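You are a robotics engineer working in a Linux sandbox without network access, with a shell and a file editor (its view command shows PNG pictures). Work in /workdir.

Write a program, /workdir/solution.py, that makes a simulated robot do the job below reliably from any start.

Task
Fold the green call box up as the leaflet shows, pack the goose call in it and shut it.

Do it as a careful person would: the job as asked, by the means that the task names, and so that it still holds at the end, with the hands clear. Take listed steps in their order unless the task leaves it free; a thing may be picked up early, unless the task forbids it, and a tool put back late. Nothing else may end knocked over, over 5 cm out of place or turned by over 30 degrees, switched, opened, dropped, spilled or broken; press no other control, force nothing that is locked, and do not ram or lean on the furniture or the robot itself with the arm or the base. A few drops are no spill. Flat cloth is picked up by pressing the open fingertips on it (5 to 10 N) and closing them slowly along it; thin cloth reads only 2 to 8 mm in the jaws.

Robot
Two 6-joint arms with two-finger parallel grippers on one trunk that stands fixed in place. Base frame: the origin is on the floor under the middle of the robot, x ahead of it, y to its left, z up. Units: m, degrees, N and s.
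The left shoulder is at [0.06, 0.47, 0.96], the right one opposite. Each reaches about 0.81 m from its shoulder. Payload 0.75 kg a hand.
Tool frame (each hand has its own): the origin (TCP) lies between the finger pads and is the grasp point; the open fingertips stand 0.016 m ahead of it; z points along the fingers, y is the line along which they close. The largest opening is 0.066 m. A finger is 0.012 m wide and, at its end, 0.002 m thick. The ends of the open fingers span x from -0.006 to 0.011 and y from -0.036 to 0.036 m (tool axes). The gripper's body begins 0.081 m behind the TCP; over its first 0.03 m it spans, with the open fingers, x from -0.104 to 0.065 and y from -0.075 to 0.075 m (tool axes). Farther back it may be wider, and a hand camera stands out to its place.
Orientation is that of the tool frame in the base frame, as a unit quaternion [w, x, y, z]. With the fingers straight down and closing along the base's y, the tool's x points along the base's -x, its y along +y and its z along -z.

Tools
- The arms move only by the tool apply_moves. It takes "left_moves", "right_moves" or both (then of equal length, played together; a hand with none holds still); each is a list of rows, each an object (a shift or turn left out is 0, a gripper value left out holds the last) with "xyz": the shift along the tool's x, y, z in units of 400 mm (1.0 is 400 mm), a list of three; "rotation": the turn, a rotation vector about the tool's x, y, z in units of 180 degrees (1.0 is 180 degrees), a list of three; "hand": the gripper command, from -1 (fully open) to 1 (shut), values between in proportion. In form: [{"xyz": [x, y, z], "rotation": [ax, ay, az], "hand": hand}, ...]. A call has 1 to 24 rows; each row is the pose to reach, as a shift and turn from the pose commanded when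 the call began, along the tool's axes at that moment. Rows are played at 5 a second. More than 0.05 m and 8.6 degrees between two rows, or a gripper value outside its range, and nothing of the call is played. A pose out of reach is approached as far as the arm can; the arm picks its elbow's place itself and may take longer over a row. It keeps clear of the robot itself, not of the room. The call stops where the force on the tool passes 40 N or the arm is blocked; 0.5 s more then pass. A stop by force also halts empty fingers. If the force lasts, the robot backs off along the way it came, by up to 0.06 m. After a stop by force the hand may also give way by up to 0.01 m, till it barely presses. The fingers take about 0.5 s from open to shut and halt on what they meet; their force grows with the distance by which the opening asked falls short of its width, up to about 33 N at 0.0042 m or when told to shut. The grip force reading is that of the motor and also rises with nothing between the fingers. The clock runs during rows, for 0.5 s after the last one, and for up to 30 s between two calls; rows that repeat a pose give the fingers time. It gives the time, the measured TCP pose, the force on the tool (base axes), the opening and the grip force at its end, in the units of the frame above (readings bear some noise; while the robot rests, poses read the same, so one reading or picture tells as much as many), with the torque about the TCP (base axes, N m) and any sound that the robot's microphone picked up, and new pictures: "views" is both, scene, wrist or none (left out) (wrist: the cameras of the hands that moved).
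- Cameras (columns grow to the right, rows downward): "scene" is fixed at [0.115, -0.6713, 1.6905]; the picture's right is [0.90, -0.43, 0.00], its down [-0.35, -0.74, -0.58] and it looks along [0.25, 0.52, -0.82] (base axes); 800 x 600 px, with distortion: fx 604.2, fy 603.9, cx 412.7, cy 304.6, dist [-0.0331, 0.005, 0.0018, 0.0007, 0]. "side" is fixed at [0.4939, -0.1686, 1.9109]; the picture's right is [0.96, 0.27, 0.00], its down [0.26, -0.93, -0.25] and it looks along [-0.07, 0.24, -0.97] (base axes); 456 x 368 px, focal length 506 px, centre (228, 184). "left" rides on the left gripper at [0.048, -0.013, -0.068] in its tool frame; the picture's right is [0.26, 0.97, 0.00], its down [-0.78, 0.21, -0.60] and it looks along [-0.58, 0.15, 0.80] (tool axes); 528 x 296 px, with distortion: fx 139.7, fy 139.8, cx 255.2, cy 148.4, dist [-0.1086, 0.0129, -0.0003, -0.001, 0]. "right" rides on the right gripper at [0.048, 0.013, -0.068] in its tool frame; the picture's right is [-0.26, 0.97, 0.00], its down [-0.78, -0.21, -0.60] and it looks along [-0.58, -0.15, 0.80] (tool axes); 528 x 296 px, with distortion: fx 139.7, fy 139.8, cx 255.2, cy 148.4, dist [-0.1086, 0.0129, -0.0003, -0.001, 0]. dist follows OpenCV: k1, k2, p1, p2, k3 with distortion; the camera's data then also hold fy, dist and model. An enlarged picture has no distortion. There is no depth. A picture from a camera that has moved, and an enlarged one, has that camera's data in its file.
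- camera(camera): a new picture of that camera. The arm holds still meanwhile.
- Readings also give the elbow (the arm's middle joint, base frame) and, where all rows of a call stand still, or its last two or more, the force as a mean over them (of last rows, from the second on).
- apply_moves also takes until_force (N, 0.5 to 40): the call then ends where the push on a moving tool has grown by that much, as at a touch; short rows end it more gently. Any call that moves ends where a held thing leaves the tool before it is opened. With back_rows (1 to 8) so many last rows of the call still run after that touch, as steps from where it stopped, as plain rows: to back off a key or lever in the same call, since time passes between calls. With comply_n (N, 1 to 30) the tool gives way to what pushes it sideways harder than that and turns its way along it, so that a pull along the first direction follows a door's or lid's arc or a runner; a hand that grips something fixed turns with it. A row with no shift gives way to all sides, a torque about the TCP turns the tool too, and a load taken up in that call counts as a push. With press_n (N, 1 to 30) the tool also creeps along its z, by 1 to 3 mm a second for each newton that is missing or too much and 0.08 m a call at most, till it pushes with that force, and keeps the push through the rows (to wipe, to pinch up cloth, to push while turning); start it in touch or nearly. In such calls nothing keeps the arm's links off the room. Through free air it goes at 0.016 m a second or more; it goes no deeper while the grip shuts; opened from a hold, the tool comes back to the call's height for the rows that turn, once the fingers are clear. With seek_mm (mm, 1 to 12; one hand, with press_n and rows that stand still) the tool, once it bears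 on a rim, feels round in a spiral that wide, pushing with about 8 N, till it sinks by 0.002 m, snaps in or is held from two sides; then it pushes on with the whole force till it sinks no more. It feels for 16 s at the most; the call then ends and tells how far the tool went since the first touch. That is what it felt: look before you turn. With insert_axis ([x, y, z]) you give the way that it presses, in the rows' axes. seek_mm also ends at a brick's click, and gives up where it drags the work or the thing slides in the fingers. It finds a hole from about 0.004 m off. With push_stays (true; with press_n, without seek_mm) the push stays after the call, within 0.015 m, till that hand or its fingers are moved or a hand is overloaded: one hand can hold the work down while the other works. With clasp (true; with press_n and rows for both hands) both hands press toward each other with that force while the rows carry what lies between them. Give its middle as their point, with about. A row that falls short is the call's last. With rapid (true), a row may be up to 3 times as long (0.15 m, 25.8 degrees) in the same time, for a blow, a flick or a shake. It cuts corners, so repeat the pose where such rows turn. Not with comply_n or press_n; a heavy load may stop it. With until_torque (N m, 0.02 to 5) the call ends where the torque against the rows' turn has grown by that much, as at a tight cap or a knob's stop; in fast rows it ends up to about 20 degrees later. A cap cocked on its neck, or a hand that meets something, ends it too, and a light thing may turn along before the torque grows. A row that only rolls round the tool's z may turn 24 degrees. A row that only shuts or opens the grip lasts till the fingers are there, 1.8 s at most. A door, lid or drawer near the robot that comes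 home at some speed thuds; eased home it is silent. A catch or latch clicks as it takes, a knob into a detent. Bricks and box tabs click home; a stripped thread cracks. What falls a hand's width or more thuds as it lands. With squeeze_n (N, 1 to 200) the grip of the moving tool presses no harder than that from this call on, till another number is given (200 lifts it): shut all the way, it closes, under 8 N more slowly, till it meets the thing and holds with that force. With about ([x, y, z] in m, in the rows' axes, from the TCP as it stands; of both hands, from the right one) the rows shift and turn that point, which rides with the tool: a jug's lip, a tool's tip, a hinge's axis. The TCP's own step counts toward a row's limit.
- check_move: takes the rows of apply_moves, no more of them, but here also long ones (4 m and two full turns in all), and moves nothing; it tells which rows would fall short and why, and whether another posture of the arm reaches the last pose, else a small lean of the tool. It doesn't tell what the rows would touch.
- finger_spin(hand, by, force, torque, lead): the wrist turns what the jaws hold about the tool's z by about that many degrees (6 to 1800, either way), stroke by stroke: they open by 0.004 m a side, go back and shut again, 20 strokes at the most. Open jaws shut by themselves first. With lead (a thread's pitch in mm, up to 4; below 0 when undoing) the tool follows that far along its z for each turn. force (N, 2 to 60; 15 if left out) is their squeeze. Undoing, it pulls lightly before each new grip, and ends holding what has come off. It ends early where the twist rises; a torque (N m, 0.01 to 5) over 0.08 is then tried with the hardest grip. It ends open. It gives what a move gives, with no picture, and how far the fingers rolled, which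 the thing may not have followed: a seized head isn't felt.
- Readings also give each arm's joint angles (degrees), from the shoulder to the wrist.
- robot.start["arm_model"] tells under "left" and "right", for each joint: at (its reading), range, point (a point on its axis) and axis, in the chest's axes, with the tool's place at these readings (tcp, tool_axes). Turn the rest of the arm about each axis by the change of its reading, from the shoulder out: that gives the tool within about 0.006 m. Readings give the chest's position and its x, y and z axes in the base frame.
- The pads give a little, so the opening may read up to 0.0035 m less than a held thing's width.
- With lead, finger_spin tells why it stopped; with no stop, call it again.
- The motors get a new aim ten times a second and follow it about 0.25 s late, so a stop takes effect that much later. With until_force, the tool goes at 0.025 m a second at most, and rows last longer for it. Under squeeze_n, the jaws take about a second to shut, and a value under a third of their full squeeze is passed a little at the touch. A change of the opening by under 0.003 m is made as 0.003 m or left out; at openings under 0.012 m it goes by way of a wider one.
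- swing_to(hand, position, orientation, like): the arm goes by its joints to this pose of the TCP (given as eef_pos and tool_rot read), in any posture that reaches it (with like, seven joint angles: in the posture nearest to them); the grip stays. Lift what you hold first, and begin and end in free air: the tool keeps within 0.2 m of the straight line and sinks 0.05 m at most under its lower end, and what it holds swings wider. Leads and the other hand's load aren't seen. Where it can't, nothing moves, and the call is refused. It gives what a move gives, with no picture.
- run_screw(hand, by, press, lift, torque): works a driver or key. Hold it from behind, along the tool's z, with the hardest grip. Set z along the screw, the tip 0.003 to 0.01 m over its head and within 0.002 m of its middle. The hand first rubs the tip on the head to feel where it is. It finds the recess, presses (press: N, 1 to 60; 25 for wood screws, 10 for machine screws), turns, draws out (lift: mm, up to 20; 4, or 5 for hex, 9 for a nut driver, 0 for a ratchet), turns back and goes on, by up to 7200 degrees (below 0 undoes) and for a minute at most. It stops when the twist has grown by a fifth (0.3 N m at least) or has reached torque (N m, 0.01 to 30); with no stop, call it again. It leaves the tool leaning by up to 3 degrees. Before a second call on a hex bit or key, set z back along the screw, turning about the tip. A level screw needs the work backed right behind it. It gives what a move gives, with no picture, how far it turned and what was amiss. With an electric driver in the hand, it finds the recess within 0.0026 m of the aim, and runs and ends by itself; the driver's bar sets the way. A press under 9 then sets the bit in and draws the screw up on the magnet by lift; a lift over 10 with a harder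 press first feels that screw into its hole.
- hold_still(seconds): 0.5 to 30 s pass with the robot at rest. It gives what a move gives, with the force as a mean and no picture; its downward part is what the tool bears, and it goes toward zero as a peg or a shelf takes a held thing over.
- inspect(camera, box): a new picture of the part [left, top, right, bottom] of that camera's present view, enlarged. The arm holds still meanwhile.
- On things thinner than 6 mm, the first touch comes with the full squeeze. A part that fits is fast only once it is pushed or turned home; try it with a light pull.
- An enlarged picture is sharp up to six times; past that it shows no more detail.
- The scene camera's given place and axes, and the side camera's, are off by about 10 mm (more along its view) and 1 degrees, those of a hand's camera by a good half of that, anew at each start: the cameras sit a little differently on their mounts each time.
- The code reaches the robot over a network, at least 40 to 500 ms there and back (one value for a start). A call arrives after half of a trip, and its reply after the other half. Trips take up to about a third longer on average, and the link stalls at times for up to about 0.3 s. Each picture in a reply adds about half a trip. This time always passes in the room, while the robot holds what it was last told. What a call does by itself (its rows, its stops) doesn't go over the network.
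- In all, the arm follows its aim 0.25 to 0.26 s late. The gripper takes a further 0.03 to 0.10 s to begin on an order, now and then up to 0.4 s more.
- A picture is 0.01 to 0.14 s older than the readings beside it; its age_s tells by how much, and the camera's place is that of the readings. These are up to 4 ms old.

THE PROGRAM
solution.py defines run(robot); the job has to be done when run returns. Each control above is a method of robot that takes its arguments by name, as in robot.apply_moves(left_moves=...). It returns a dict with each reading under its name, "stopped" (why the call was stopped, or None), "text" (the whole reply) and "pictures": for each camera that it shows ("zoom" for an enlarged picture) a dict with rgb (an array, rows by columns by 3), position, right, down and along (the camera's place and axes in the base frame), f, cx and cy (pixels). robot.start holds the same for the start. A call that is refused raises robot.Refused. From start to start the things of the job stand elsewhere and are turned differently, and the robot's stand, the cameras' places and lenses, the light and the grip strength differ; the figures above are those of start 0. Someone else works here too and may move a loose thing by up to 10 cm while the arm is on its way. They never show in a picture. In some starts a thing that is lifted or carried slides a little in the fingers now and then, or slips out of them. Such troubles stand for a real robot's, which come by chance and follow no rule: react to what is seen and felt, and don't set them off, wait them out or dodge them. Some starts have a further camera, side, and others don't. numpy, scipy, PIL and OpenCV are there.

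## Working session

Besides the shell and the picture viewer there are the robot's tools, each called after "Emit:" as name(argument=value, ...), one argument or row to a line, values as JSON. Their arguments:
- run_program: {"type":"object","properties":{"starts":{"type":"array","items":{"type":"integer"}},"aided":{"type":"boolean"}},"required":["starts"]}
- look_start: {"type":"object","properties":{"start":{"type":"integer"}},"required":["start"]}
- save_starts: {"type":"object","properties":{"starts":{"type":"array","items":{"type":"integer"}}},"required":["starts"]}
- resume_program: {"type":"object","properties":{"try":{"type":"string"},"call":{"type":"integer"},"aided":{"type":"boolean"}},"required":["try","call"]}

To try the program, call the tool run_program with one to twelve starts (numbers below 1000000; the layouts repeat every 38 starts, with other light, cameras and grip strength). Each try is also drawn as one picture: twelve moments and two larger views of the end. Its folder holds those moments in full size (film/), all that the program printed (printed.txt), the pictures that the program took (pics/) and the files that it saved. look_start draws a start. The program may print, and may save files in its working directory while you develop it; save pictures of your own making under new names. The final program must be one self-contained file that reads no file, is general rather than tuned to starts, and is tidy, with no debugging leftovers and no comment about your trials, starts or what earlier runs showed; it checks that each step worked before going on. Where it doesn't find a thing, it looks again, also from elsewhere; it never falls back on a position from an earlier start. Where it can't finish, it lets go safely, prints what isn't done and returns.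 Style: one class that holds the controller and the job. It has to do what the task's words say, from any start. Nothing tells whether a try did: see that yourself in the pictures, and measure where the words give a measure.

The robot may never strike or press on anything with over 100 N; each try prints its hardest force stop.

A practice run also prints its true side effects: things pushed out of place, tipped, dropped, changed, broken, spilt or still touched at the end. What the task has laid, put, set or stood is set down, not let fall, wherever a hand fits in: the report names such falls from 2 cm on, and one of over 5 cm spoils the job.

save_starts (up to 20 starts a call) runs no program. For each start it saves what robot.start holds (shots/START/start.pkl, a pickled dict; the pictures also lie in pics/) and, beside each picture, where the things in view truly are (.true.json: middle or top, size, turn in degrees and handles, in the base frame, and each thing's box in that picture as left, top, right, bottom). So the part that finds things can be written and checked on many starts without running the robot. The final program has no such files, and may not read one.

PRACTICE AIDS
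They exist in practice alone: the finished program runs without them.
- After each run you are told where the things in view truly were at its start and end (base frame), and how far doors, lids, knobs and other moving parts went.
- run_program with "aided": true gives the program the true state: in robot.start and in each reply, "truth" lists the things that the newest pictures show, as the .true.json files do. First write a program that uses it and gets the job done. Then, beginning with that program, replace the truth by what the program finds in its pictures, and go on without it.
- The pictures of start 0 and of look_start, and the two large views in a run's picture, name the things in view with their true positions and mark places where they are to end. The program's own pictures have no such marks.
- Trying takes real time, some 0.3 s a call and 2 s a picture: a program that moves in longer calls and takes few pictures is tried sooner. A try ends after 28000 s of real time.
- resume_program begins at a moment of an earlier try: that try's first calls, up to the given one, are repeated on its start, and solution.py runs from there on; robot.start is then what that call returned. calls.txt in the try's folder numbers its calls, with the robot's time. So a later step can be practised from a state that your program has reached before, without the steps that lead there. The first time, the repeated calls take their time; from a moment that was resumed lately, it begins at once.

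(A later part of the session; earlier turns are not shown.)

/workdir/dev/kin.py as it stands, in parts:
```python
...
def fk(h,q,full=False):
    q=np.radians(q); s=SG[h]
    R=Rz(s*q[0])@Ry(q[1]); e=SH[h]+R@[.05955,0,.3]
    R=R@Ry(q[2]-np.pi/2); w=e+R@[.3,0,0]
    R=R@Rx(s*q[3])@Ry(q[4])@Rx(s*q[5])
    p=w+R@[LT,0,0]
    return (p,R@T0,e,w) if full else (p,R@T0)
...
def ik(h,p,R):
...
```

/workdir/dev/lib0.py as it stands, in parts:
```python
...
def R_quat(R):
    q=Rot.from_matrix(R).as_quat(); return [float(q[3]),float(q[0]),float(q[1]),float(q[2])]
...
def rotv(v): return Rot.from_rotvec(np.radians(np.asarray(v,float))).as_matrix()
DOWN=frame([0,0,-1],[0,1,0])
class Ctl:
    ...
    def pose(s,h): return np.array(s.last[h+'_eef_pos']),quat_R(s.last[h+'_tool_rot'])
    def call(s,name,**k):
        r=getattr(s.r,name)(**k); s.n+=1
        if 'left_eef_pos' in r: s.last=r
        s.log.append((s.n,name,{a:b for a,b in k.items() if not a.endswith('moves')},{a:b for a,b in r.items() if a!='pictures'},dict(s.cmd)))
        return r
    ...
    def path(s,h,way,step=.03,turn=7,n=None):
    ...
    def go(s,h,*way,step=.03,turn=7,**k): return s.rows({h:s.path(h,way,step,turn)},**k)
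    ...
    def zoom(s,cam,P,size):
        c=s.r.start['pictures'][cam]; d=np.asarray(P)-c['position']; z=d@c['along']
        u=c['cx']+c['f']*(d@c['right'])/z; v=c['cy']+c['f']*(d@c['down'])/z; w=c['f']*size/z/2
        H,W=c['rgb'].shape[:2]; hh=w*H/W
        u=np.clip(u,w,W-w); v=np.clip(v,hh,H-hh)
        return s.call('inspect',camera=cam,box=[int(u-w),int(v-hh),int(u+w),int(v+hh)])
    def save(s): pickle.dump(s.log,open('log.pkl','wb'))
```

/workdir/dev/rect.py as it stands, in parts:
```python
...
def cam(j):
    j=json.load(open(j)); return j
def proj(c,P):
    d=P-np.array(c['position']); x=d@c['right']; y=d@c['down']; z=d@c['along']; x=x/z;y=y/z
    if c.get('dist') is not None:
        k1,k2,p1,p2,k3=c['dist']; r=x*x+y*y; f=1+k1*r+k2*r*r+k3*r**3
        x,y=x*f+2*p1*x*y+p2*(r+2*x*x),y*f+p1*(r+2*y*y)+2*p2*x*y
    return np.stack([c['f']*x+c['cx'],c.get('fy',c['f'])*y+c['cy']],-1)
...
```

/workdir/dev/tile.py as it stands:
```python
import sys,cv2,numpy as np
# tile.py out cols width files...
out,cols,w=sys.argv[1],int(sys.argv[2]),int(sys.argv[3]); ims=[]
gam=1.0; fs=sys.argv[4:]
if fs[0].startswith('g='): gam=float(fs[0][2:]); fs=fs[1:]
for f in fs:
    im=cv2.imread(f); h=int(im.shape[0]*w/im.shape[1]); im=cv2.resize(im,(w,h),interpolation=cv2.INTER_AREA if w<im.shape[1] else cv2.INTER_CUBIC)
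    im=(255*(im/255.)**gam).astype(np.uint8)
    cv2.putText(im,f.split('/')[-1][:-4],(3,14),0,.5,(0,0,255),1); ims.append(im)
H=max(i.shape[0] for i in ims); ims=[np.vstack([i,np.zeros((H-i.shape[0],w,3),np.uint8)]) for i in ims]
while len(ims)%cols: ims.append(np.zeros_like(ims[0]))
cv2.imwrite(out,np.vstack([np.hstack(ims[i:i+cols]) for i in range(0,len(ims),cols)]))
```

```bash
cd /workdir; cat >> dev/lib0.py <<'E'

def tip(P,R,g,side):
    """TCP pose that puts a fingertip (side -1, 0, 1 along tool y) at P."""
    gap=.033*(1-g)
    return (np.asarray(P)-R@[.0025,side*(gap/2+.001),.016],R,g)
SHORT={'front wall':'F','back wall':'B','lid':'Lid','tuck flap':'T'}
for a in('left','right'):
    for n,k in(('front ear','fe'),('back ear','be'),('outer wall','o'),('wall top','t'),('inner wall','i'),('lid wing','w')): SHORT[a+' '+n]=a[0].upper()+k
def angles(r):
    T={t['name']:t for t in r.get('truth',[])}
    o=' '.join('%s=%.0f'%(SHORT[n[15:]],t['now']) for n,t in sorted(T.items()) if 'now' in t and abs(t['now'])>.6)
    b=T.get('green call box')
    if b: o+=' | box %s %s tilt %s'%(b['centre'],b['yaw'],b['tilt'])
    return o
def boxframe(r):
    b=[t for t in r['truth'] if t['name']=='green call box'][0]
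    return np.array([b['centre'][0],b['centre'][1],.74]),rotv([0,0,b['yaw']+90])
E
cat > dev/e2.py <<'E'
def run(robot):
    c=Ctl(robot); o,B=boxframe(robot.start)
    W=lambda u,v,w:o+B@np.array([u,v,w])/1000
    def st(h,tag=''):
        p,R=c.pose(h); pc,Rc=c.cmd[h]; L=c.last
        print(tag,c.n,h,np.round(B.T@(p-o)*1000,1),'err',np.round((p-pc)*1000,1),'F',L[h+'_wrist_force'],angles(L), [l for l in L['text'].split('\n') if 'sound' in l or 'heard' in l or 'reach' in l])
    Rr=B@rotv([25,0,0])@DOWN
    c.go('left',([.35,.4,1.0],DOWN))
    c.go('right',tip(W(0,0,150),Rr,1,0),tip(W(0,0,20),Rr,1,0)); st('right')
    for w in (10,6,3,0,-3,-6,-9): c.go('right',tip(W(0,0,w),Rr,1,0)); st('right',w)
    # lower finger = tool +y side (outer)
    Rl=B@rotv([-35,0,0])@rotv([0,0,0])@DOWN
    g=0.3
    c.go('left',tip(W(0,250,150),Rl,g,1),tip(W(0,250,20),Rl,g,1)); st('left')
    for w in (10,5,2,-1,-4): c.go('left',tip(W(25,250,w),Rl,g,1)); st('left',w)
    c.call('camera',camera='left')
    c.zoom('scene',W(0,230,10),.2)
    for v in (235,228,224,220,216): c.go('left',tip(W(25,v,-3),Rl,g,1)); st('left',v)
    c.zoom('scene',W(0,230,10),.2)
    for a in (3,6,10,15,20,30,40,50,60):
        c.go('left',tip(W(25,98+119*np.cos(np.radians(a)),119*np.sin(np.radians(a))),Rl,g,1)); st('left',a)
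        if a in (10,30,60): c.zoom('scene',W(0,180,40),.3)
    c.go('left',tip(W(25,270,130),Rl,g,1)); st('left','rel')
    c.call('hold_still',seconds=5); st('left','5s')
    c.zoom('scene',W(0,180,40),.3)
    c.save()
E
cat dev/lib0.py dev/e2.py > solution.py
```

```text
(no output)
```

Emit:
run_program(
  starts=[8],
  aided=true,
)

```text
start 8: the program ran to its end; ended at 46 s after 38 calls; force stops 1, the hardest at 40 N; side effects: call box is still touched; picture: runs/005_start8/film.png
truly, at the start (base frame, m): green call box middle [0.348, 0.035, 0.741], turned -90.0 degrees; goose call middle [0.434, -0.28, 0.756], turned -23.0 degrees; green call box inside top [0.352, 0.035, 0.743], turned -90.0 degrees; green call box left outer wall middle [0.348, 0.164, 0.741], turned to -0.0 degrees (shut 90.0, open 0.0); green call box left front ear middle [0.267, 0.153, 0.741], turned to -0.0 degrees (shut 90.0, open 0.0); green call box left wall top middle [0.348, 0.198, 0.741], turned to -0.0 degrees (shut 90.0, open 0.0); green call box left back ear middle [0.428, 0.152, 0.741], turned to 0.0 degrees (shut 90.0, open 0.0); green call box front wall middle [0.266, 0.035, 0.741], turned to 0.0 degrees (shut 90.0, open 0.0); green call box left inner wall middle [0.348, 0.231, 0.741], turned to -0.0 degrees (shut 90.0, open 0.0); green call box right inner wall middle [0.347, -0.161, 0.741], turned to -0.0 degrees (shut 90.0, open 0.0); green call box right wall top middle [0.347, -0.128, 0.741], turned to -0.0 degrees (shut 90.0, open 0.0); green call box back wall middle [0.43, 0.035, 0.741], turned to -0.0 degrees (shut 90.0, open 0.0); green call box right outer wall middle [0.347, -0.094, 0.741], turned to -0.0 degrees (shut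 90.0, open 0.0); green call box right front ear middle [0.267, -0.082, 0.741], turned to -0.0 degrees (shut 90.0, open 0.0); green call box left lid wing middle [0.51, 0.144, 0.741], turned to 0.0 degrees (shut 90.0, open 0.0); green call box right back ear middle [0.428, -0.083, 0.741], turned to 0.0 degrees (shut 90.0, open 0.0)
truly, at the end (base frame, m): green call box middle [0.349, 0.037, 0.741], turned -90.0 degrees; goose call middle [0.434, -0.28, 0.756], turned -23.0 degrees; green call box inside top [0.353, 0.037, 0.743], turned -90.0 degrees; green call box back wall middle [0.431, 0.038, 0.741], turned to -0.0 degrees (shut 90.0, open 0.0); green call box front wall middle [0.267, 0.036, 0.742], turned to 0.0 degrees (shut 90.0, open 0.0); green call box right outer wall middle [0.35, -0.092, 0.742], turned to 0.0 degrees (shut 90.0, open 0.0); green call box left outer wall middle [0.348, 0.166, 0.742], turned to 0.0 degrees (shut 90.0, open 0.0); green call box right back ear middle [0.431, -0.08, 0.742], turned to 0.0 degrees (shut 90.0, open 0.0); green call box right front ear middle [0.269, -0.081, 0.742], turned to 0.0 degrees (shut 90.0, open 0.0); green call box left back ear middle [0.429, 0.155, 0.742], turned to 0.0 degrees (shut 90.0, open 0.0); green call box left front ear middle [0.267, 0.154, 0.742], turned to 0.0 degrees (shut 90.0, open 0.0); green call box lid middle [0.511, 0.039, 0.741], turned to 0.0 degrees (shut 90.0, open 0.0); green call box right wall top middle [0.35, -0.126, 0.742], turned to -0.0 degrees (shut 90.0, open 0.0); green call box left wall top middle [0.348, 0.2, 0.742], turned to -0.0 degrees (shut 90.0, open 0.0); green call box left inner wall middle [0.347, 0.233, 0.742], turned to -0.0 degrees (shut 90.0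, open 0.0); green call box right lid wing middle [0.512, -0.071, 0.742], turned to 0.0 degrees (shut 90.0, open 0.0)
truly, parts that move: green call box left outer wall turns from 90 (shut) to 0 (open) degrees: -0 at the start, -0 to -0 on the way, 0 at the end; green call box left front ear turns from 90 (shut) to 0 (open) degrees: -0 at the start, -0 to -0 on the way, 0 at the end; green call box left wall top turns from 90 (shut) to 0 (open) degrees: -0 at the start, -0 to -0 on the way, -0 at the end; green call box left back ear turns from 90 (shut) to 0 (open) degrees: 0 at the start, 0 to 0 on the way, 0 at the end; green call box front wall turns from 90 (shut) to 0 (open) degrees: 0 at the start, 0 to 0 on the way, 0 at the end; green call box left inner wall turns from 90 (shut) to 0 (open) degrees: -0 at the start, -0 to -0 on the way, -0 at the end; green call box right inner wall turns from 90 (shut) to 0 (open) degrees: -0 at the start, -0 to -0 on the way, -0 at the end; green call box right wall top turns from 90 (shut) to 0 (open) degrees: -0 at the start, -0 to -0 on the way, -0 at the end
ft [ 24.1 244.9  28.5] err [-3.4 -4.   3.2] F [-7.3, 1.5, 5.5]  | box [0.349, 0.038, 0.741] -90.0 tilt 0 []
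2 13 left [ 24.1 244.8  25.1] err [-3.4 -4.1  2.8] F [-8.5, 2.6, 6.1]  | box [0.349, 0.038, 0.741] -90.0 tilt 0 []
-1 14 left [ 24.7 245.1  24.1] err [-2.8 -3.8  4.8] F [-11.3, 5.4, 14.9]  | box [0.349, 0.038, 0.741] -90.0 tilt 0 []
-4 15 left [ 25.  245.4  23.9] err [-2.5 -3.5  7.6] F [-12.3, 8.9, 24.7]  | box [0.349, 0.038, 0.741] -90.0 tilt 0 []
STOP 18 stopped in row 1 (left hand): the force on the tool passed its limit at 40 N (the readings are from after the stop); the commanded pose is now the measured one
235 18 left [ 25.7 244.6  24.3] err [-1.8 10.7  7. ] F [0.6, -1.0, 1.0]  | box [0.349, 0.038, 0.741] -90.0 tilt 0 []
228 19 left [ 25.9 244.4  24.5] err [-1.6 17.5  7.2] F [-4.9, 6.6, 5.6]  | box [0.349, 0.038, 0.741] -90.0 tilt 0 []
224 20 left [ 23.6 234.6  25. ] err [-3.9 11.7  7.7] F [-7.2, 2.0, 5.5]  | box [0.349, 0.038, 0.741] -90.0 tilt 0 []
220 21 left [ 24.6 233.7  25.3] err [-2.9 14.8  8. ] F [-7.7, 4.2, 5.9]  | box [0.349, 0.038, 0.741] -90.0 tilt 0 []
216 22 left [ 26.3 230.2  25.5] err [-1.2 15.3  8.2] F [-6.5, 4.9, 5.7]  | box [0.349, 0.038, 0.741] -90.0 tilt 0 []
3 24 left [ 24.1 229.6  26.7] err [-3.4 13.9  0.2] F [2.2, -1.0, -9.0]  | box [0.349, 0.037, 0.741] -90.0 tilt 0 []
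6 25 left [ 24.3 229.   33.2] err [-3.2 13.8  0.5] F [0.7, -0.8, -8.8]  | box [0.349, 0.037, 0.741] -90.0 tilt 0 []
10 26 left [ 24.7 228.6  41.3] err [-2.8 14.5  0.3] F [1.4, -0.2, -8.6]  | box [0.349, 0.037, 0.741] -90.0 tilt 0 []
15 28 left [ 24.3 225.9  51.5] err [-3.2 14.1  0.4] F [1.1, -0.9, -8.4]  | box [0.349, 0.037, 0.741] -90.0 tilt 0 []
20 29 left [ 23.3 223.7  60.9] err [-4.2 15.  -0.1] F [-2.0, -0.5, -8.2]  | box [0.349, 0.037, 0.741] -90.0 tilt 0 []
30 30 left [ 24.4 216.3  79.3] err [-3.1 16.3 -0.5] F [-1.8, 1.2, -8.5]  | box [0.349, 0.037, 0.741] -90.0 tilt 0 []
40 32 left [ 25.2 203.4  95.7] err [-2.3 15.3 -1.1] F [-1.6, 0.2, -8.6]  | box [0.349, 0.037, 0.741] -90.0 tilt 0 []
50 33 left [ 25.1 188.5 109.4] err [-2.4 15.1 -2.1] F [-1.3, 0.4, -7.7]  | box [0.349, 0.037, 0.741] -90.0 tilt 0 []
60 34 left [ 25.9 171.9 121.5] err [-1.6 15.5 -1.9] F [0.2, -0.4, -9.2]  | box [0.349, 0.037, 0.741] -90.0 tilt 0 []
rel 36 left [ 29.3 282.1 153.2] err [ 1.8 13.2  2.9] F [10.1, -0.9, -4.1]  | box [0.349, 0.037, 0.741] -90.0 tilt 0 []
5s 37 left [ 27.7 282.2 153.7] err [ 0.2 13.3  3.4] F [8.0, -2.4, -4.2]  | box [0.349, 0.037, 0.741] -90.0 tilt 0 []
```

```bash
cd /workdir; R=runs/005_start8; head -12 $R/printed.txt; ls $R/pics | grep png | tr '\n' ' '; python3 dev/tile.py out/a.png 2 700 g=0.7 $(ls $R/pics/*zoom.png | head -1) $(ls $R/pics/*left.png | tail -1)
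```

```text
 2 right [ 5.5 -5.9 38.9] err [3.  0.9 4.4] F [-0.8, -2.1, 3.3]  | box [0.348, 0.035, 0.741] -90.0 tilt 0 []
10 3 right [ 5.3 -6.  28.6] err [2.8 0.8 4.1] F [-2.1, -3.3, 5.0]  | box [0.348, 0.035, 0.741] -90.0 tilt 0 []
6 4 right [ 5.6 -5.3 25.5] err [3.1 1.5 5. ] F [-1.0, -0.1, 3.4]  | box [0.348, 0.035, 0.741] -90.0 tilt 0 []
3 5 right [ 5.1 -5.7 21.7] err [2.6 1.1 4.2] F [-1.9, -1.6, 5.4]  | box [0.348, 0.035, 0.741] -90.0 tilt 0 []
0 6 right [ 5.1 -6.  18.8] err [2.6 0.8 4.3] F [-2.8, -3.4, 4.6]  | box [0.348, 0.035, 0.741] -90.0 tilt 0 []
-3 7 right [ 5.3 -5.4 18.6] err [2.8 1.4 7.1] F [-2.7, -5.1, 7.4]  | box [0.348, 0.035, 0.741] -90.0 tilt 0 []
-6 8 right [ 5.5 -4.9 18.4] err [3.  1.9 9.9] F [-5.6, -9.6, 11.8]  | box [0.348, 0.036, 0.741] -90.0 tilt 0 []
-9 9 right [ 6.  -4.1 18. ] err [ 3.5  2.7 12.5] F [-4.8, -10.4, 14.1]  | box [0.348, 0.037, 0.741] -90.0 tilt 0 []
 10 left [  4.5 245.5  45.9] err [ 2.  -3.4  5.6] F [4.1, -0.4, 4.4]  | box [0.349, 0.037, 0.741] -90.0 tilt 0 []
10 11 left [ 24.8 244.6  34.2] err [-2.7 -4.3  3.9] F [-7.1, 0.6, 2.4]  | box [0.349, 0.038, 0.741] -90.0 tilt 0 []
5 12 left [ 24.1 244.9  28.5] err [-3.4 -4.   3.2] F [-7.3, 1.5, 5.5]  | box [0.349, 0.038, 0.741] -90.0 tilt 0 []
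2 13 left [ 24.1 244.8  25.1] err [-3.4 -4.1  2.8] F [-8.5, 2.6, 6.1]  | box [0.349, 0.038, 0.741] -90.0 tilt 0 []
000_left.png 000_right.png 000_scene.png 000_side.png 019_left.png 020_zoom.png 027_zoom.png 032_zoom.png 037_zoom.png 041_zoom.png 046_zoom.png 
```

View /workdir/out/a.png

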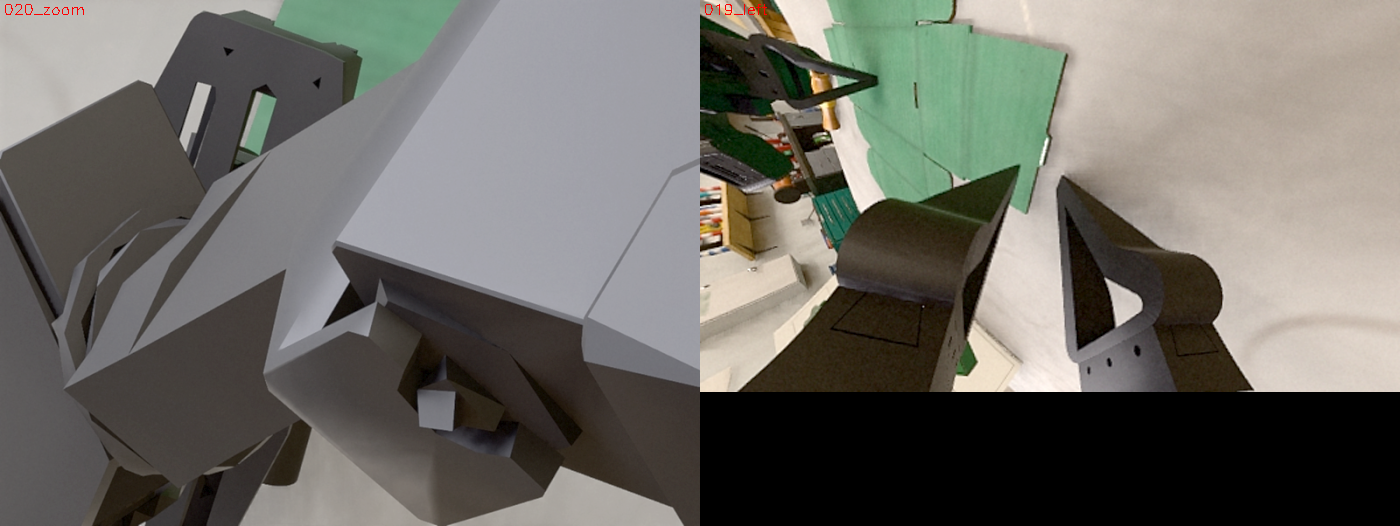

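```bash
cd /workdir; sed -n '/^def Rz/,/^if __name__/p' dev/kin.py | head -n -1 >> dev/lib0.py
cat >> dev/lib0.py <<'E'
_out=open('out.txt','w')
def say(*a): print(*a,file=_out,flush=True)
def qmeas(r,h): return np.delete(np.array(r[h+'_joint angles'],float),2)
def iknear(h,p,R,q0):
    S=ik(h,p,R)
    if not S: return None
    S=[q0+(q-q0+180)%360-180 for q in S]
    return min(S,key=lambda q:np.abs(q-q0).sum())
E
cat > dev/e3.py <<'E'
def run(robot):
    c=Ctl(robot); o,B=boxframe(robot.start); rng=np.random.default_rng(1)
    W=lambda u,v,w:o+B@np.array([u,v,w])/1000
    for h,sg in(('left',1),('right',-1)):
        p=np.array([.36,sg*.4,1.0])
        r=c.call('swing_to',hand=h,position=p.tolist(),orientation=R_quat(DOWN)); c.cmd[h]=(p,DOWN); say(r['text'])
    for h,sg in(('left',1),('right',-1)):
        p=np.array([.36,sg*.15,.9]); c.go(h,(p,DOWN))
        q0=iknear(h,p,DOWN,qmeas(c.last,h))
        for j in range(6):
            for d in(2,2.2,2.0,1.7,1.4,1.1,.8,.5,.2,0,-2,0):
                q=q0.copy(); q[j]+=d
                c.go(h,fk(h,q)); qm=iknear(h,*c.pose(h),q)
                say(h,j,d,np.round(qm-q,2),c.last[h+'_wrist_force'],c.last[h+'_torque'])
        for i in range(22):
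            while 1:
                R=rotv([rng.uniform(-45,15)*sg,rng.uniform(-35,20),0])@rotv([0,0,rng.uniform(-100,100)])@DOWN
                p=W(rng.uniform(-10,120),sg*rng.uniform(0,170),rng.uniform(70,160))
                q=iknear(h,p,R,qmeas(c.last,h))
                if q is not None and q[4]>15 and q[1]<62 and q[2]>20 and np.all(np.abs(q)<165): break
            c.go(h,(p,R,rng.choice([-1,-1,0,1])),views='wrist'); qm=iknear(h,*c.pose(h),q)
            say(h,i,np.round(q),np.round(qm-q,2),c.last[h+'_wrist_force'])
        c.go(h,([.36,sg*.4,1.0],DOWN,-1))
    c.call('camera',camera='scene'); c.call('camera',camera='side')
    c.zoom('side',W(70,0,0),.56); c.zoom('scene',W(70,0,0),.6)
    for u in (-30,180):
        for v in (-110,110): c.zoom('side',W(u,v,0),.29)
    c.save()
E
cat dev/lib0.py dev/e3.py > solution.py
```

```text
(no output)
```

Emit:
run_program(
  starts=[8],
  aided=true,
)

```text
start 8: the program ran to its end; ended at 300 s after 203 calls; force stops 0; side effects: none; picture: runs/006_start8/film.png
truly, at the start (base frame, m): green call box middle [0.348, 0.035, 0.741], turned -90.0 degrees; goose call middle [0.434, -0.28, 0.756], turned -23.0 degrees; green call box inside top [0.352, 0.035, 0.743], turned -90.0 degrees; green call box left outer wall middle [0.348, 0.164, 0.741], turned to -0.0 degrees (shut 90.0, open 0.0); green call box left front ear middle [0.267, 0.153, 0.741], turned to -0.0 degrees (shut 90.0, open 0.0); green call box left wall top middle [0.348, 0.198, 0.741], turned to -0.0 degrees (shut 90.0, open 0.0); green call box left back ear middle [0.428, 0.152, 0.741], turned to 0.0 degrees (shut 90.0, open 0.0); green call box front wall middle [0.266, 0.035, 0.741], turned to 0.0 degrees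 (shut 90.0, open 0.0); green call box left inner wall middle [0.348, 0.231, 0.741], turned to -0.0 degrees (shut 90.0, open 0.0); green call box right inner wall middle [0.347, -0.161, 0.741], turned to -0.0 degrees (shut 90.0, open 0.0); green call box right wall top middle [0.347, -0.128, 0.741], turned to -0.0 degrees (shut 90.0, open 0.0); green call box back wall middle [0.43, 0.035, 0.741], turned to -0.0 degrees (shut 90.0, open 0.0); green call box right outer wall middle [0.347, -0.094, 0.741], turned to -0.0 degrees (shut 90.0, open 0.0); green call box right front ear middle [0.267, -0.082, 0.741], turned to -0.0 degrees (shut 90.0, open 0.0); green call box left lid wing middle [0.51, 0.144, 0.741], turned to 0.0 degrees (shut 90.0, open 0.0); green call box right back ear middle [0.428, -0.083, 0.741], turned to 0.0 degrees (shut 90.0, open 0.0)
truly, at the end (base frame, m): green call box middle [0.348, 0.035, 0.741], turned -90.0 degrees; goose call middle [0.434, -0.28, 0.756], turned -23.0 degrees; green call box inside top [0.352, 0.035, 0.743], turned -90.0 degrees; green call box left inner wall middle [0.348, 0.231, 0.741], turned to -0.0 degrees (shut 90.0, open 0.0); green call box left wall top middle [0.348, 0.198, 0.741], turned to -0.0 degrees (shut 90.0, open 0.0); green call box right inner wall middle [0.347, -0.161, 0.741], turned to -0.0 degrees (shut 90.0, open 0.0); green call box left outer wall middle [0.348, 0.164, 0.741], turned to -0.0 degrees (shut 90.0, open 0.0); green call box left back ear middle [0.428, 0.152, 0.741], turned to 0.0 degrees (shut 90.0, open 0.0); green call box left front ear middle [0.267, 0.153, 0.741], turned to -0.0 degrees (shut 90.0, open 0.0); green call box right wall top middle [0.347, -0.128, 0.741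], turned to -0.0 degrees (shut 90.0, open 0.0); green call box left lid wing middle [0.51, 0.144, 0.741], turned to 0.0 degrees (shut 90.0, open 0.0); green call box right outer wall middle [0.347, -0.094, 0.741], turned to -0.0 degrees (shut 90.0, open 0.0); green call box right back ear middle [0.428, -0.083, 0.741], turned to 0.0 degrees (shut 90.0, open 0.0); green call box right front ear middle [0.267, -0.082, 0.741], turned to -0.0 degrees (shut 90.0, open 0.0); green call box right lid wing middle [0.51, -0.075, 0.741], turned to 0.0 degrees (shut 90.0, open 0.0)
truly, parts that move: green call box left outer wall turns from 90 (shut) to 0 (open) degrees: -0 at the start, -0 to -0 on the way, -0 at the end; green call box left front ear turns from 90 (shut) to 0 (open) degrees: -0 at the start, -0 to -0 on the way, -0 at the end; green call box left wall top turns from 90 (shut) to 0 (open) degrees: -0 at the start, -0 to -0 on the way, -0 at the end; green call box left back ear turns from 90 (shut) to 0 (open) degrees: 0 at the start, 0 to 0 on the way, 0 at the end; green call box front wall turns from 90 (shut) to 0 (open) degrees: 0 at the start, 0 to 0 on the way, 0 at the end; green call box left inner wall turns from 90 (shut) to 0 (open) degrees: -0 at the start, -0 to -0 on the way, -0 at the end; green call box right inner wall turns from 90 (shut) to 0 (open) degrees: -0 at the start, -0 to -0 on the way, -0 at the end; green call box right wall top turns from 90 (shut) to 0 (open) degrees: -0 at the start, -0 to -0 on the way, -0 at the end
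```

```bash
cd /workdir; R=$(ls -d runs/* | tail -1); grep -E '^left [0-9]' $R/out.txt | cut -c1-110 | awk 'NR<=72{printf "%s %s %s\n",$2,$3,$0} NR>72{print}' | sed 's/^[0-9] [-0-9.]* left//' | cut -c1-100 | head -95; grep -v -E '^(left|right)[ _]' $R/out.txt | head
```

```text
 0 2 [ 0.06  0.36  0.81 -0.03 -0.11  0.12] [-8.4, 9.2, -0.7] [-0.03, -0.07, -0.06]
 0 2.2 [-0.05  0.49  0.6  -0.03 -0.03  0.1 ] [-5.7, 6.8, -0.7] [-0.04, 0.01, 0.02]
 0 2.0 [ 0.15  0.53  0.54 -0.03 -0.01  0.1 ] [-5.2, 5.4, -0.8] [-0.04, -0.02, 0.05]
 0 1.7 [ 0.26  0.44  0.58  0.05 -0.05 -0.01] [-5.5, 4.7, -0.9] [-0.11, -0.02, 0.04]
 0 1.4 [ 0.22  0.47  0.59  0.05 -0.09 -0.01] [-2.5, 2.0, 1.4] [0.08, 0.04, 0.0]
 0 1.1 [ 0.18  0.48  0.6   0.05 -0.11  0.  ] [-1.8, 2.6, 0.3] [-0.01, 0.04, -0.04]
 0 0.8 [ 0.26  0.47  0.57 -0.05 -0.15  0.05] [-2.4, 1.8, 0.8] [0.22, 0.19, 0.04]
 0 0.5 [ 0.18  0.56  0.47 -0.05 -0.13  0.02] [0.5, -1.8, 2.8] [0.21, 0.2, 0.05]
 0 0.2 [ 0.19  0.5   0.58  0.03 -0.27 -0.08] [1.7, -2.8, 2.3] [0.22, 0.24, 0.01]
 0 0 [ 0.21  0.48  0.61 -0.06 -0.36 -0.1 ] [-0.2, 0.8, 2.7] [0.24, 0.22, -0.01]
 0 -2 [ 0.19  0.61  0.43 -0.07 -0.15 -0.06] [2.7, -2.7, 3.0] [0.21, 0.17, -0.01]
 0 0 [-0.08  0.56  0.54  0.03 -0.12 -0.1 ] [-2.2, 0.9, -0.6] [-0.14, -0.25, -0.08]
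 1 2 [-0.01  0.13  0.66 -0.   -0.28 -0.01] [-2.5, 3.2, 1.9] [-0.04, -0.14, -0.01]
 1 2.2 [-0.05  0.1   0.58  0.   -0.2  -0.05] [-0.8, 1.2, 3.9] [0.25, 0.17, -0.03]
 1 2.0 [-0.05  0.29  0.63  0.   -0.25 -0.05] [-1.8, 1.5, 2.2] [-0.03, -0.11, -0.04]
 1 1.7 [-0.07  0.51  0.75  0.1  -0.04 -0.11] [-2.9, 2.4, 0.2] [0.07, 0.05, -0.01]
 1 1.4 [-0.04  0.81  0.71  0.01  0.08 -0.05] [-5.2, 6.0, -2.8] [-0.23, -0.23, -0.02]
 1 1.1 [-0.05  1.19  0.57 -0.07  0.23 -0.02] [1.0, -0.6, -2.2] [0.1, 0.23, 0.03]
 1 0.8 [-0.09  1.47  0.56  0.01  0.    0.02] [2.8, -2.0, -3.5] [0.03, 0.06, 0.01]
 1 0.5 [-0.05  1.7   0.49 -0.08  0.07  0.09] [5.5, -6.7, -4.7] [-0.01, 0.06, -0.04]
 1 0.2 [-0.02  1.65  0.56 -0.1  -0.13  0.13] [5.7, -6.8, -3.5] [0.3, 0.14, -0.01]
 1 0 [-0.03  1.7   0.57 -0.1  -0.15  0.13] [5.2, -6.0, -5.6] [-0.05, -0.16, -0.06]
 1 -2 [-0.04  1.67  0.54  0.01 -0.05  0.07] [7.1, -6.2, -5.0] [-0.09, -0.15, -0.03]
 1 0 [ 0.03  0.25  0.71  0.02 -0.31  0.02] [-4.0, 4.7, 1.0] [0.07, 0.0, -0.03]
 2 2 [ 0.07  0.35  0.06 -0.1  -0.29  0.11] [2.4, -1.1, 2.5] [-0.06, -0.11, -0.02]
 2 2.2 [ 0.01  0.44  0.3   0.01 -0.26  0.01] [3.0, -4.1, 3.5] [0.32, 0.19, -0.04]
 2 2.0 [ 0.01  0.42  0.54  0.01 -0.29  0.01] [0.1, 0.6, 2.3] [0.09, -0.05, -0.01]
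 2 1.7 [ 0.02  0.4   0.91  0.01 -0.17  0.02] [-8.2, 9.0, -0.9] [-0.22, -0.23, -0.05]
 2 1.4 [ 0.02  0.4   1.15  0.1  -0.19 -0.02] [-6.0, 6.3, 0.4] [0.34, 0.13, -0.07]
 2 1.1 [ 0.05  0.41  0.9   0.08 -0.14  0.02] [-7.4, 8.8, -1.4] [-0.18, -0.25, 0.0]
 2 0.8 [ 0.02  0.38  1.14  0.17 -0.14  0.07] [-6.6, 6.2, 1.3] [0.3, 0.15, -0.05]
 2 0.5 [ 0.    0.42  1.11  0.07 -0.09 -0.03] [-6.7, 7.5, -0.5] [0.14, 0.26, 0.05]
 2 0.2 [ 0.04  0.47  0.84  0.05 -0.05  0.02] [-9.7, 9.3, -1.9] [-0.29, -0.1, 0.04]
 2 0 [ 0.04  0.43  1.01  0.13 -0.23 -0.13] [-2.4, 1.8, 0.9] [0.33, 0.12, -0.02]
 2 -2 [-0.    0.52  1.    0.15 -0.18 -0.18] [-6.8, 7.2, -1.1] [-0.07, 0.01, 0.04]
 2 0 [ 0.01  0.49  0.19  0.1  -0.28 -0.15] [2.2, -4.0, 3.8] [0.15, 0.17, 0.05]
 3 2 [ 0.02  0.53  0.25 -0.3  -0.27  0.02] [-1.5, 0.3, 1.7] [0.0, -0.15, -0.04]
 3 2.2 [ 0.01  0.57  0.2  -0.05 -0.18 -0.17] [-1.7, 0.8, 1.9] [-0.04, -0.16, -0.02]
 3 2.0 [ 0.01  0.57  0.23  0.15 -0.21 -0.18] [-0.6, 0.4, 0.3] [-0.16, -0.26, -0.03]
 3 1.7 [ 0.01  0.51  0.36  0.36 -0.36 -0.26] [3.1, -3.7, 1.9] [-0.02, 0.15, 0.07]
 3 1.4 [-0.02  0.52  0.53  0.04 -0.45 -0.04] [2.4, -2.2, 1.7] [-0.14, 0.01, 0.04]
 3 1.1 [-0.02  0.51  0.58  0.34 -0.48 -0.04] [-0.8, -0.4, 0.4] [-0.26, -0.13, 0.03]
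 3 0.8 [-0.01  0.56  0.47  0.02 -0.32  0.11] [1.0, 1.0, 1.3] [-0.05, 0.11, 0.06]
 3 0.5 [-0.02  0.56  0.5   0.32 -0.35 -0.13] [3.2, -3.3, 1.5] [0.03, 0.17, 0.04]
 3 0.2 [ 0.    0.45  0.7   0.   -0.51  0.03] [0.9, -1.9, 1.5] [-0.04, 0.08, 0.02]
 3 0 [-0.04  0.5   0.64  0.29 -0.42 -0.04] [0.0, -0.3, 1.5] [-0.06, 0.12, 0.02]
 3 -2 [-0.03  0.6   0.53  0.52 -0.37 -0.22] [-1.3, 0.8, 0.5] [-0.15, -0.02, 0.08]
 3 0 [ 0.    0.52  0.65 -0.32 -0.19 -0.1 ] [-5.0, 5.1, -0.2] [-0.05, -0.17, -0.06]
 4 2 [-0.03  0.54  0.58 -0.08 -0.37 -0.11] [-2.6, 2.3, -0.5] [-0.12, -0.26, -0.03]
 4 2.2 [-0.02  0.55  0.57 -0.08 -0.4  -0.1 ] [-0.7, -1.4, 0.9] [0.07, -0.07, -0.02]
 4 2.0 [-0.02  0.56  0.58 -0.08 -0.22 -0.1 ] [-3.1, 3.0, 0.5] [-0.02, -0.2, -0.03]
 4 1.7 [-0.01  0.57  0.56 -0.08  0.09 -0.09] [-2.5, 3.1, 1.5] [0.2, 0.17, 0.01]
 4 1.4 [-0.    0.61  0.55 -0.   -0.05 -0.11] [-0.4, 0.8, 1.2] [0.26, 0.16, 0.01]
 4 1.1 [-0.    0.61  0.55 -0.    0.25 -0.11] [-4.0, 4.4, 0.5] [0.22, 0.07, -0.03]
 4 0.8 [-0.04  0.61  0.56  0.15  0.06 -0.21] [-1.0, 1.4, 2.1] [0.31, 0.1, -0.01]
 4 0.5 [ 0.02  0.61  0.55 -0.04 -0.27  0.03] [2.4, -1.4, 2.8] [0.15, 0.29, 0.02]
 4 0.2 [ 0.03  0.62  0.53 -0.04  0.03  0.04] [-2.9, 3.3, 1.7] [0.18, 0.13, -0.01]
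 4 0 [ 0.02  0.65  0.43 -0.04  0.3   0.04] [-8.1, 8.7, -2.6] [-0.17, -0.17, 0.01]
 4 -2 [-0.    0.64  0.45 -0.03 -0.06 -0.1 ] [-0.8, 0.5, 1.6] [0.18, 0.21, 0.01]
 4 0 [ 0.02  0.6   0.54 -0.15 -0.33 -0.04] [-4.7, 3.7, 0.2] [-0.15, -0.26, -0.03]
 5 2 [-0.03  0.63  0.5  -0.05 -0.4  -0.29] [4.1, -3.7, 2.4] [0.24, 0.22, -0.02]
 5 2.2 [-0.02  0.62  0.56 -0.05 -0.45 -0.48] [5.3, -4.8, 2.3] [0.2, 0.21, -0.02]
 5 2.0 [-0.02  0.6   0.61 -0.05 -0.48 -0.28] [3.6, -4.5, 1.7] [0.21, 0.16, 0.01]
 5 1.7 [-0.02  0.59  0.66 -0.05 -0.51  0.02] [4.2, -3.2, 2.3] [0.2, 0.17, 0.02]
 5 1.4 [-0.03  0.61  0.65 -0.05 -0.53 -0.03] [4.7, -4.5, 1.7] [0.16, 0.22, 0.03]
 5 1.1 [-0.02  0.6   0.67 -0.05 -0.54  0.27] [3.9, -4.2, 1.7] [0.22, 0.2, 0.05]
 5 0.8 [ 0.01  0.64  0.64 -0.14 -0.46  0.3 ] [4.0, -4.6, 1.6] [0.22, 0.17, 0.03]
 5 0.5 [ 0.01  0.63  0.67 -0.14 -0.48  0.48] [0.0, -0.2, 1.7] [0.15, 0.11, 0.0]
 5 0.2 [ 0.01  0.64  0.68 -0.14 -0.5   0.55] [0.6, -1.1, 0.2] [0.14, 0.11, 0.03]
 5 0 [ 0.01  0.64  0.68 -0.14 -0.5   0.53] [0.5, -1.1, 0.6] [0.09, 0.1, 0.06]
 5 -2 [-0.01  0.58  0.78 -0.08 -0.62  0.19] [0.6, -1.4, 0.9] [0.1, 0.15, 0.03]
 5 0 [-0.02  0.58  0.78 -0.07 -0.64 -0.33] [0.5, -0.1, 1.3] [0.1, 0.1, -0.05]
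left 0 [ 36.  53.  49.  22.  84. -39.] [ 0.01  0.05  1.84 -0.3  -0.78 -0.19] [-17.3, 12.2, 0.8]
left 1 [ 37.  30.  93.  20.  42. -70.] [-0.02  1.79  0.2  -0.29  0.11  0.35] [12.5, -9.5, -4.3]
left 2 [ 58.  29.  97. -23.  48.  63.] [ 0.02  0.2   1.   -0.11 -0.44 -0.01] [-5.6, 11.0, 1.3]
left 3 [ 39.  23.  96. -17.  46.  46.] [-0.    1.86  0.79 -0.1   0.05  0.17] [0.5, -0.4, -6.9]
left 4 [ 42.  33.  93.  -8.  31. -20.] [-0.11 -0.01  1.31 -0.6   0.18  0.68] [-9.2, 8.2, 3.7]
left 5 [ 52.  27.  93.  -2.  60. 136.] [ 0.15  1.83  0.15 -0.49 -0.34 -0.33] [9.3, -10.0, -4.7]
left 6 [36. 27. 96. 52. 43. 71.] [ 0.04  0.22  1.07 -0.46 -0.09  0.09] [-9.2, 6.2, 2.6]
left 7 [ 34.  32.  80.  17.  67. -43.] [-0.1   1.76  0.36  0.19 -0.1   0.08] [14.0, -8.7, -3.1]
left 8 [ 29.  14. 114.  45.  52. -61.] [ 0.22  1.27  0.15 -0.48  0.03 -0.06] [10.3, -6.0, -3.6]
left 9 [ 41.  16. 107.  -1.  30. -57.] [-0.21  0.17  1.01  0.37 -0.11 -0.29] [-6.2, 6.5, 2.2]
left 10 [43. 47. 56. 22. 78. 23.] [ 0.31  0.4   1.09 -0.53 -0.35 -0.23] [-15.4, 14.1, -0.5]
left 11 [42. 35. 85.  6. 73. 72.] [ 0.12  1.87 -0.12  0.07 -0.25 -0.34] [10.4, -10.0, -5.7]
left 12 [ 63.  29.  99. -42.  49. 156.] [ 0.03  0.01  0.72  0.27 -0.82 -0.02] [-0.4, 2.0, 3.0]
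left 13 [47. 27. 87. -7. 52. 96.] [-0.07  1.47  0.84 -0.48 -0.41  0.29] [-4.7, 4.0, -4.0]
left 14 [45. 41. 59. 12. 82. 11.] [-0.16  0.1   1.63 -0.32 -0.95  0.26] [-13.4, 14.0, -1.8]
left 15 [ 41.  17. 106.  16.  34.  63.] [-0.07  1.78 -0.23  0.37  0.54 -0.41] [11.1, -8.7, -3.5]
left 16 [ 56.  37.  81. -14.  53.  54.] [ 0.01  0.18  1.2   0.18 -0.25  0.11] [-8.2, 12.7, 1.2]
left 17 [ 32.  20. 104.  26.  29.  27.] [-0.15  1.68  0.21 -0.41  0.08 -0.26] [12.0, -7.0, -4.2]
left 18 [ 44.  39.  78.  -2.  62. 129.] [-0.06  0.2   1.27 -0.29 -0.69 -0.23] [-11.5, 11.7, 1.4]
left 19 [32. 41. 75. 30. 71. 46.] [ 0.09  0.38  0.84 -0.43 -0.28  0.23] [-13.3, 7.8, 1.4]
left 20 [ 27.  42.  72.  28.  74. -43.] [ 0.15  0.66  0.53 -0.1  -0.1   0.19] [-15.1, 6.8, 2.1]
left 21 [ 50.  10. 114.   7.  30.  46.] [-0.    1.55  0.4   0.57 -0.26 -0.33] [7.7, -8.9, -2.8]
time: 1.6
chest position: [0.0, -0.0002, 0.96]
chest axes: [[1.0, 0.0001, 0.0], [-0.0001, 1.0, 0.0], [0.0, 0.0, 1.0]]
time: 3.4
chest position: [0.0, -0.0002, 0.96]
chest axes: [[1.0, 0.0, 0.0], [0.0, 1.0, 0.0], [0.0, 0.0, 1.0]]
```

```bash
cd /workdir; R=runs/006_start8; ls $R/pics | grep png | tail -8 | tr '\n' ' '; cat > dev/rect2.py <<'E'
import sys; sys.path.insert(0,'dev')
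from rect import *
import glob
R='runs/006_start8/pics/'
fs=sorted(glob.glob(R+'*zoom.png'))[2:]
S=3.0
U,V=np.meshgrid(np.arange(285,-130,-1/S),np.arange(245,-245,-1/S),indexing='ij')
P=np.stack([.348+U/1000,.035+V/1000,U*0+.743],-1)
acc=np.zeros(U.shape+(3,));n=np.zeros(U.shape)
for f in fs:
    c=cam(f[:-3]+'json'); im=cv2.imread(f); uv=proj(c,P).astype(np.float32)
    ok=(uv[...,0]>1)&(uv[...,1]>1)&(uv[...,0]<im.shape[1]-2)&(uv[...,1]<im.shape[0]-2)
    acc+=cv2.remap(im,uv[...,0],uv[...,1],cv2.INTER_CUBIC)*ok[...,None]; n+=ok
im=(acc/np.maximum(n,1)[...,None]).astype(np.uint8)
cv2.imwrite('out/a.png',im); print(c)
E
python3 dev/rect2.py
```

```text
231_scene.png 232_side.png 233_zoom.png 234_zoom.png 235_zoom.png 236_zoom.png 237_zoom.png 238_zoom.png {'position': [0.2423, -0.1054, 1.756], 'right': [0.3199, -0.9474, 0.0], 'down': [-0.9264, -0.3128, -0.2096], 'along': [0.1986, 0.0671, -0.9778], 'f': 1673.9, 'cx': 460.2, 'cy': 388.8, 'age_s': 0.026}
```

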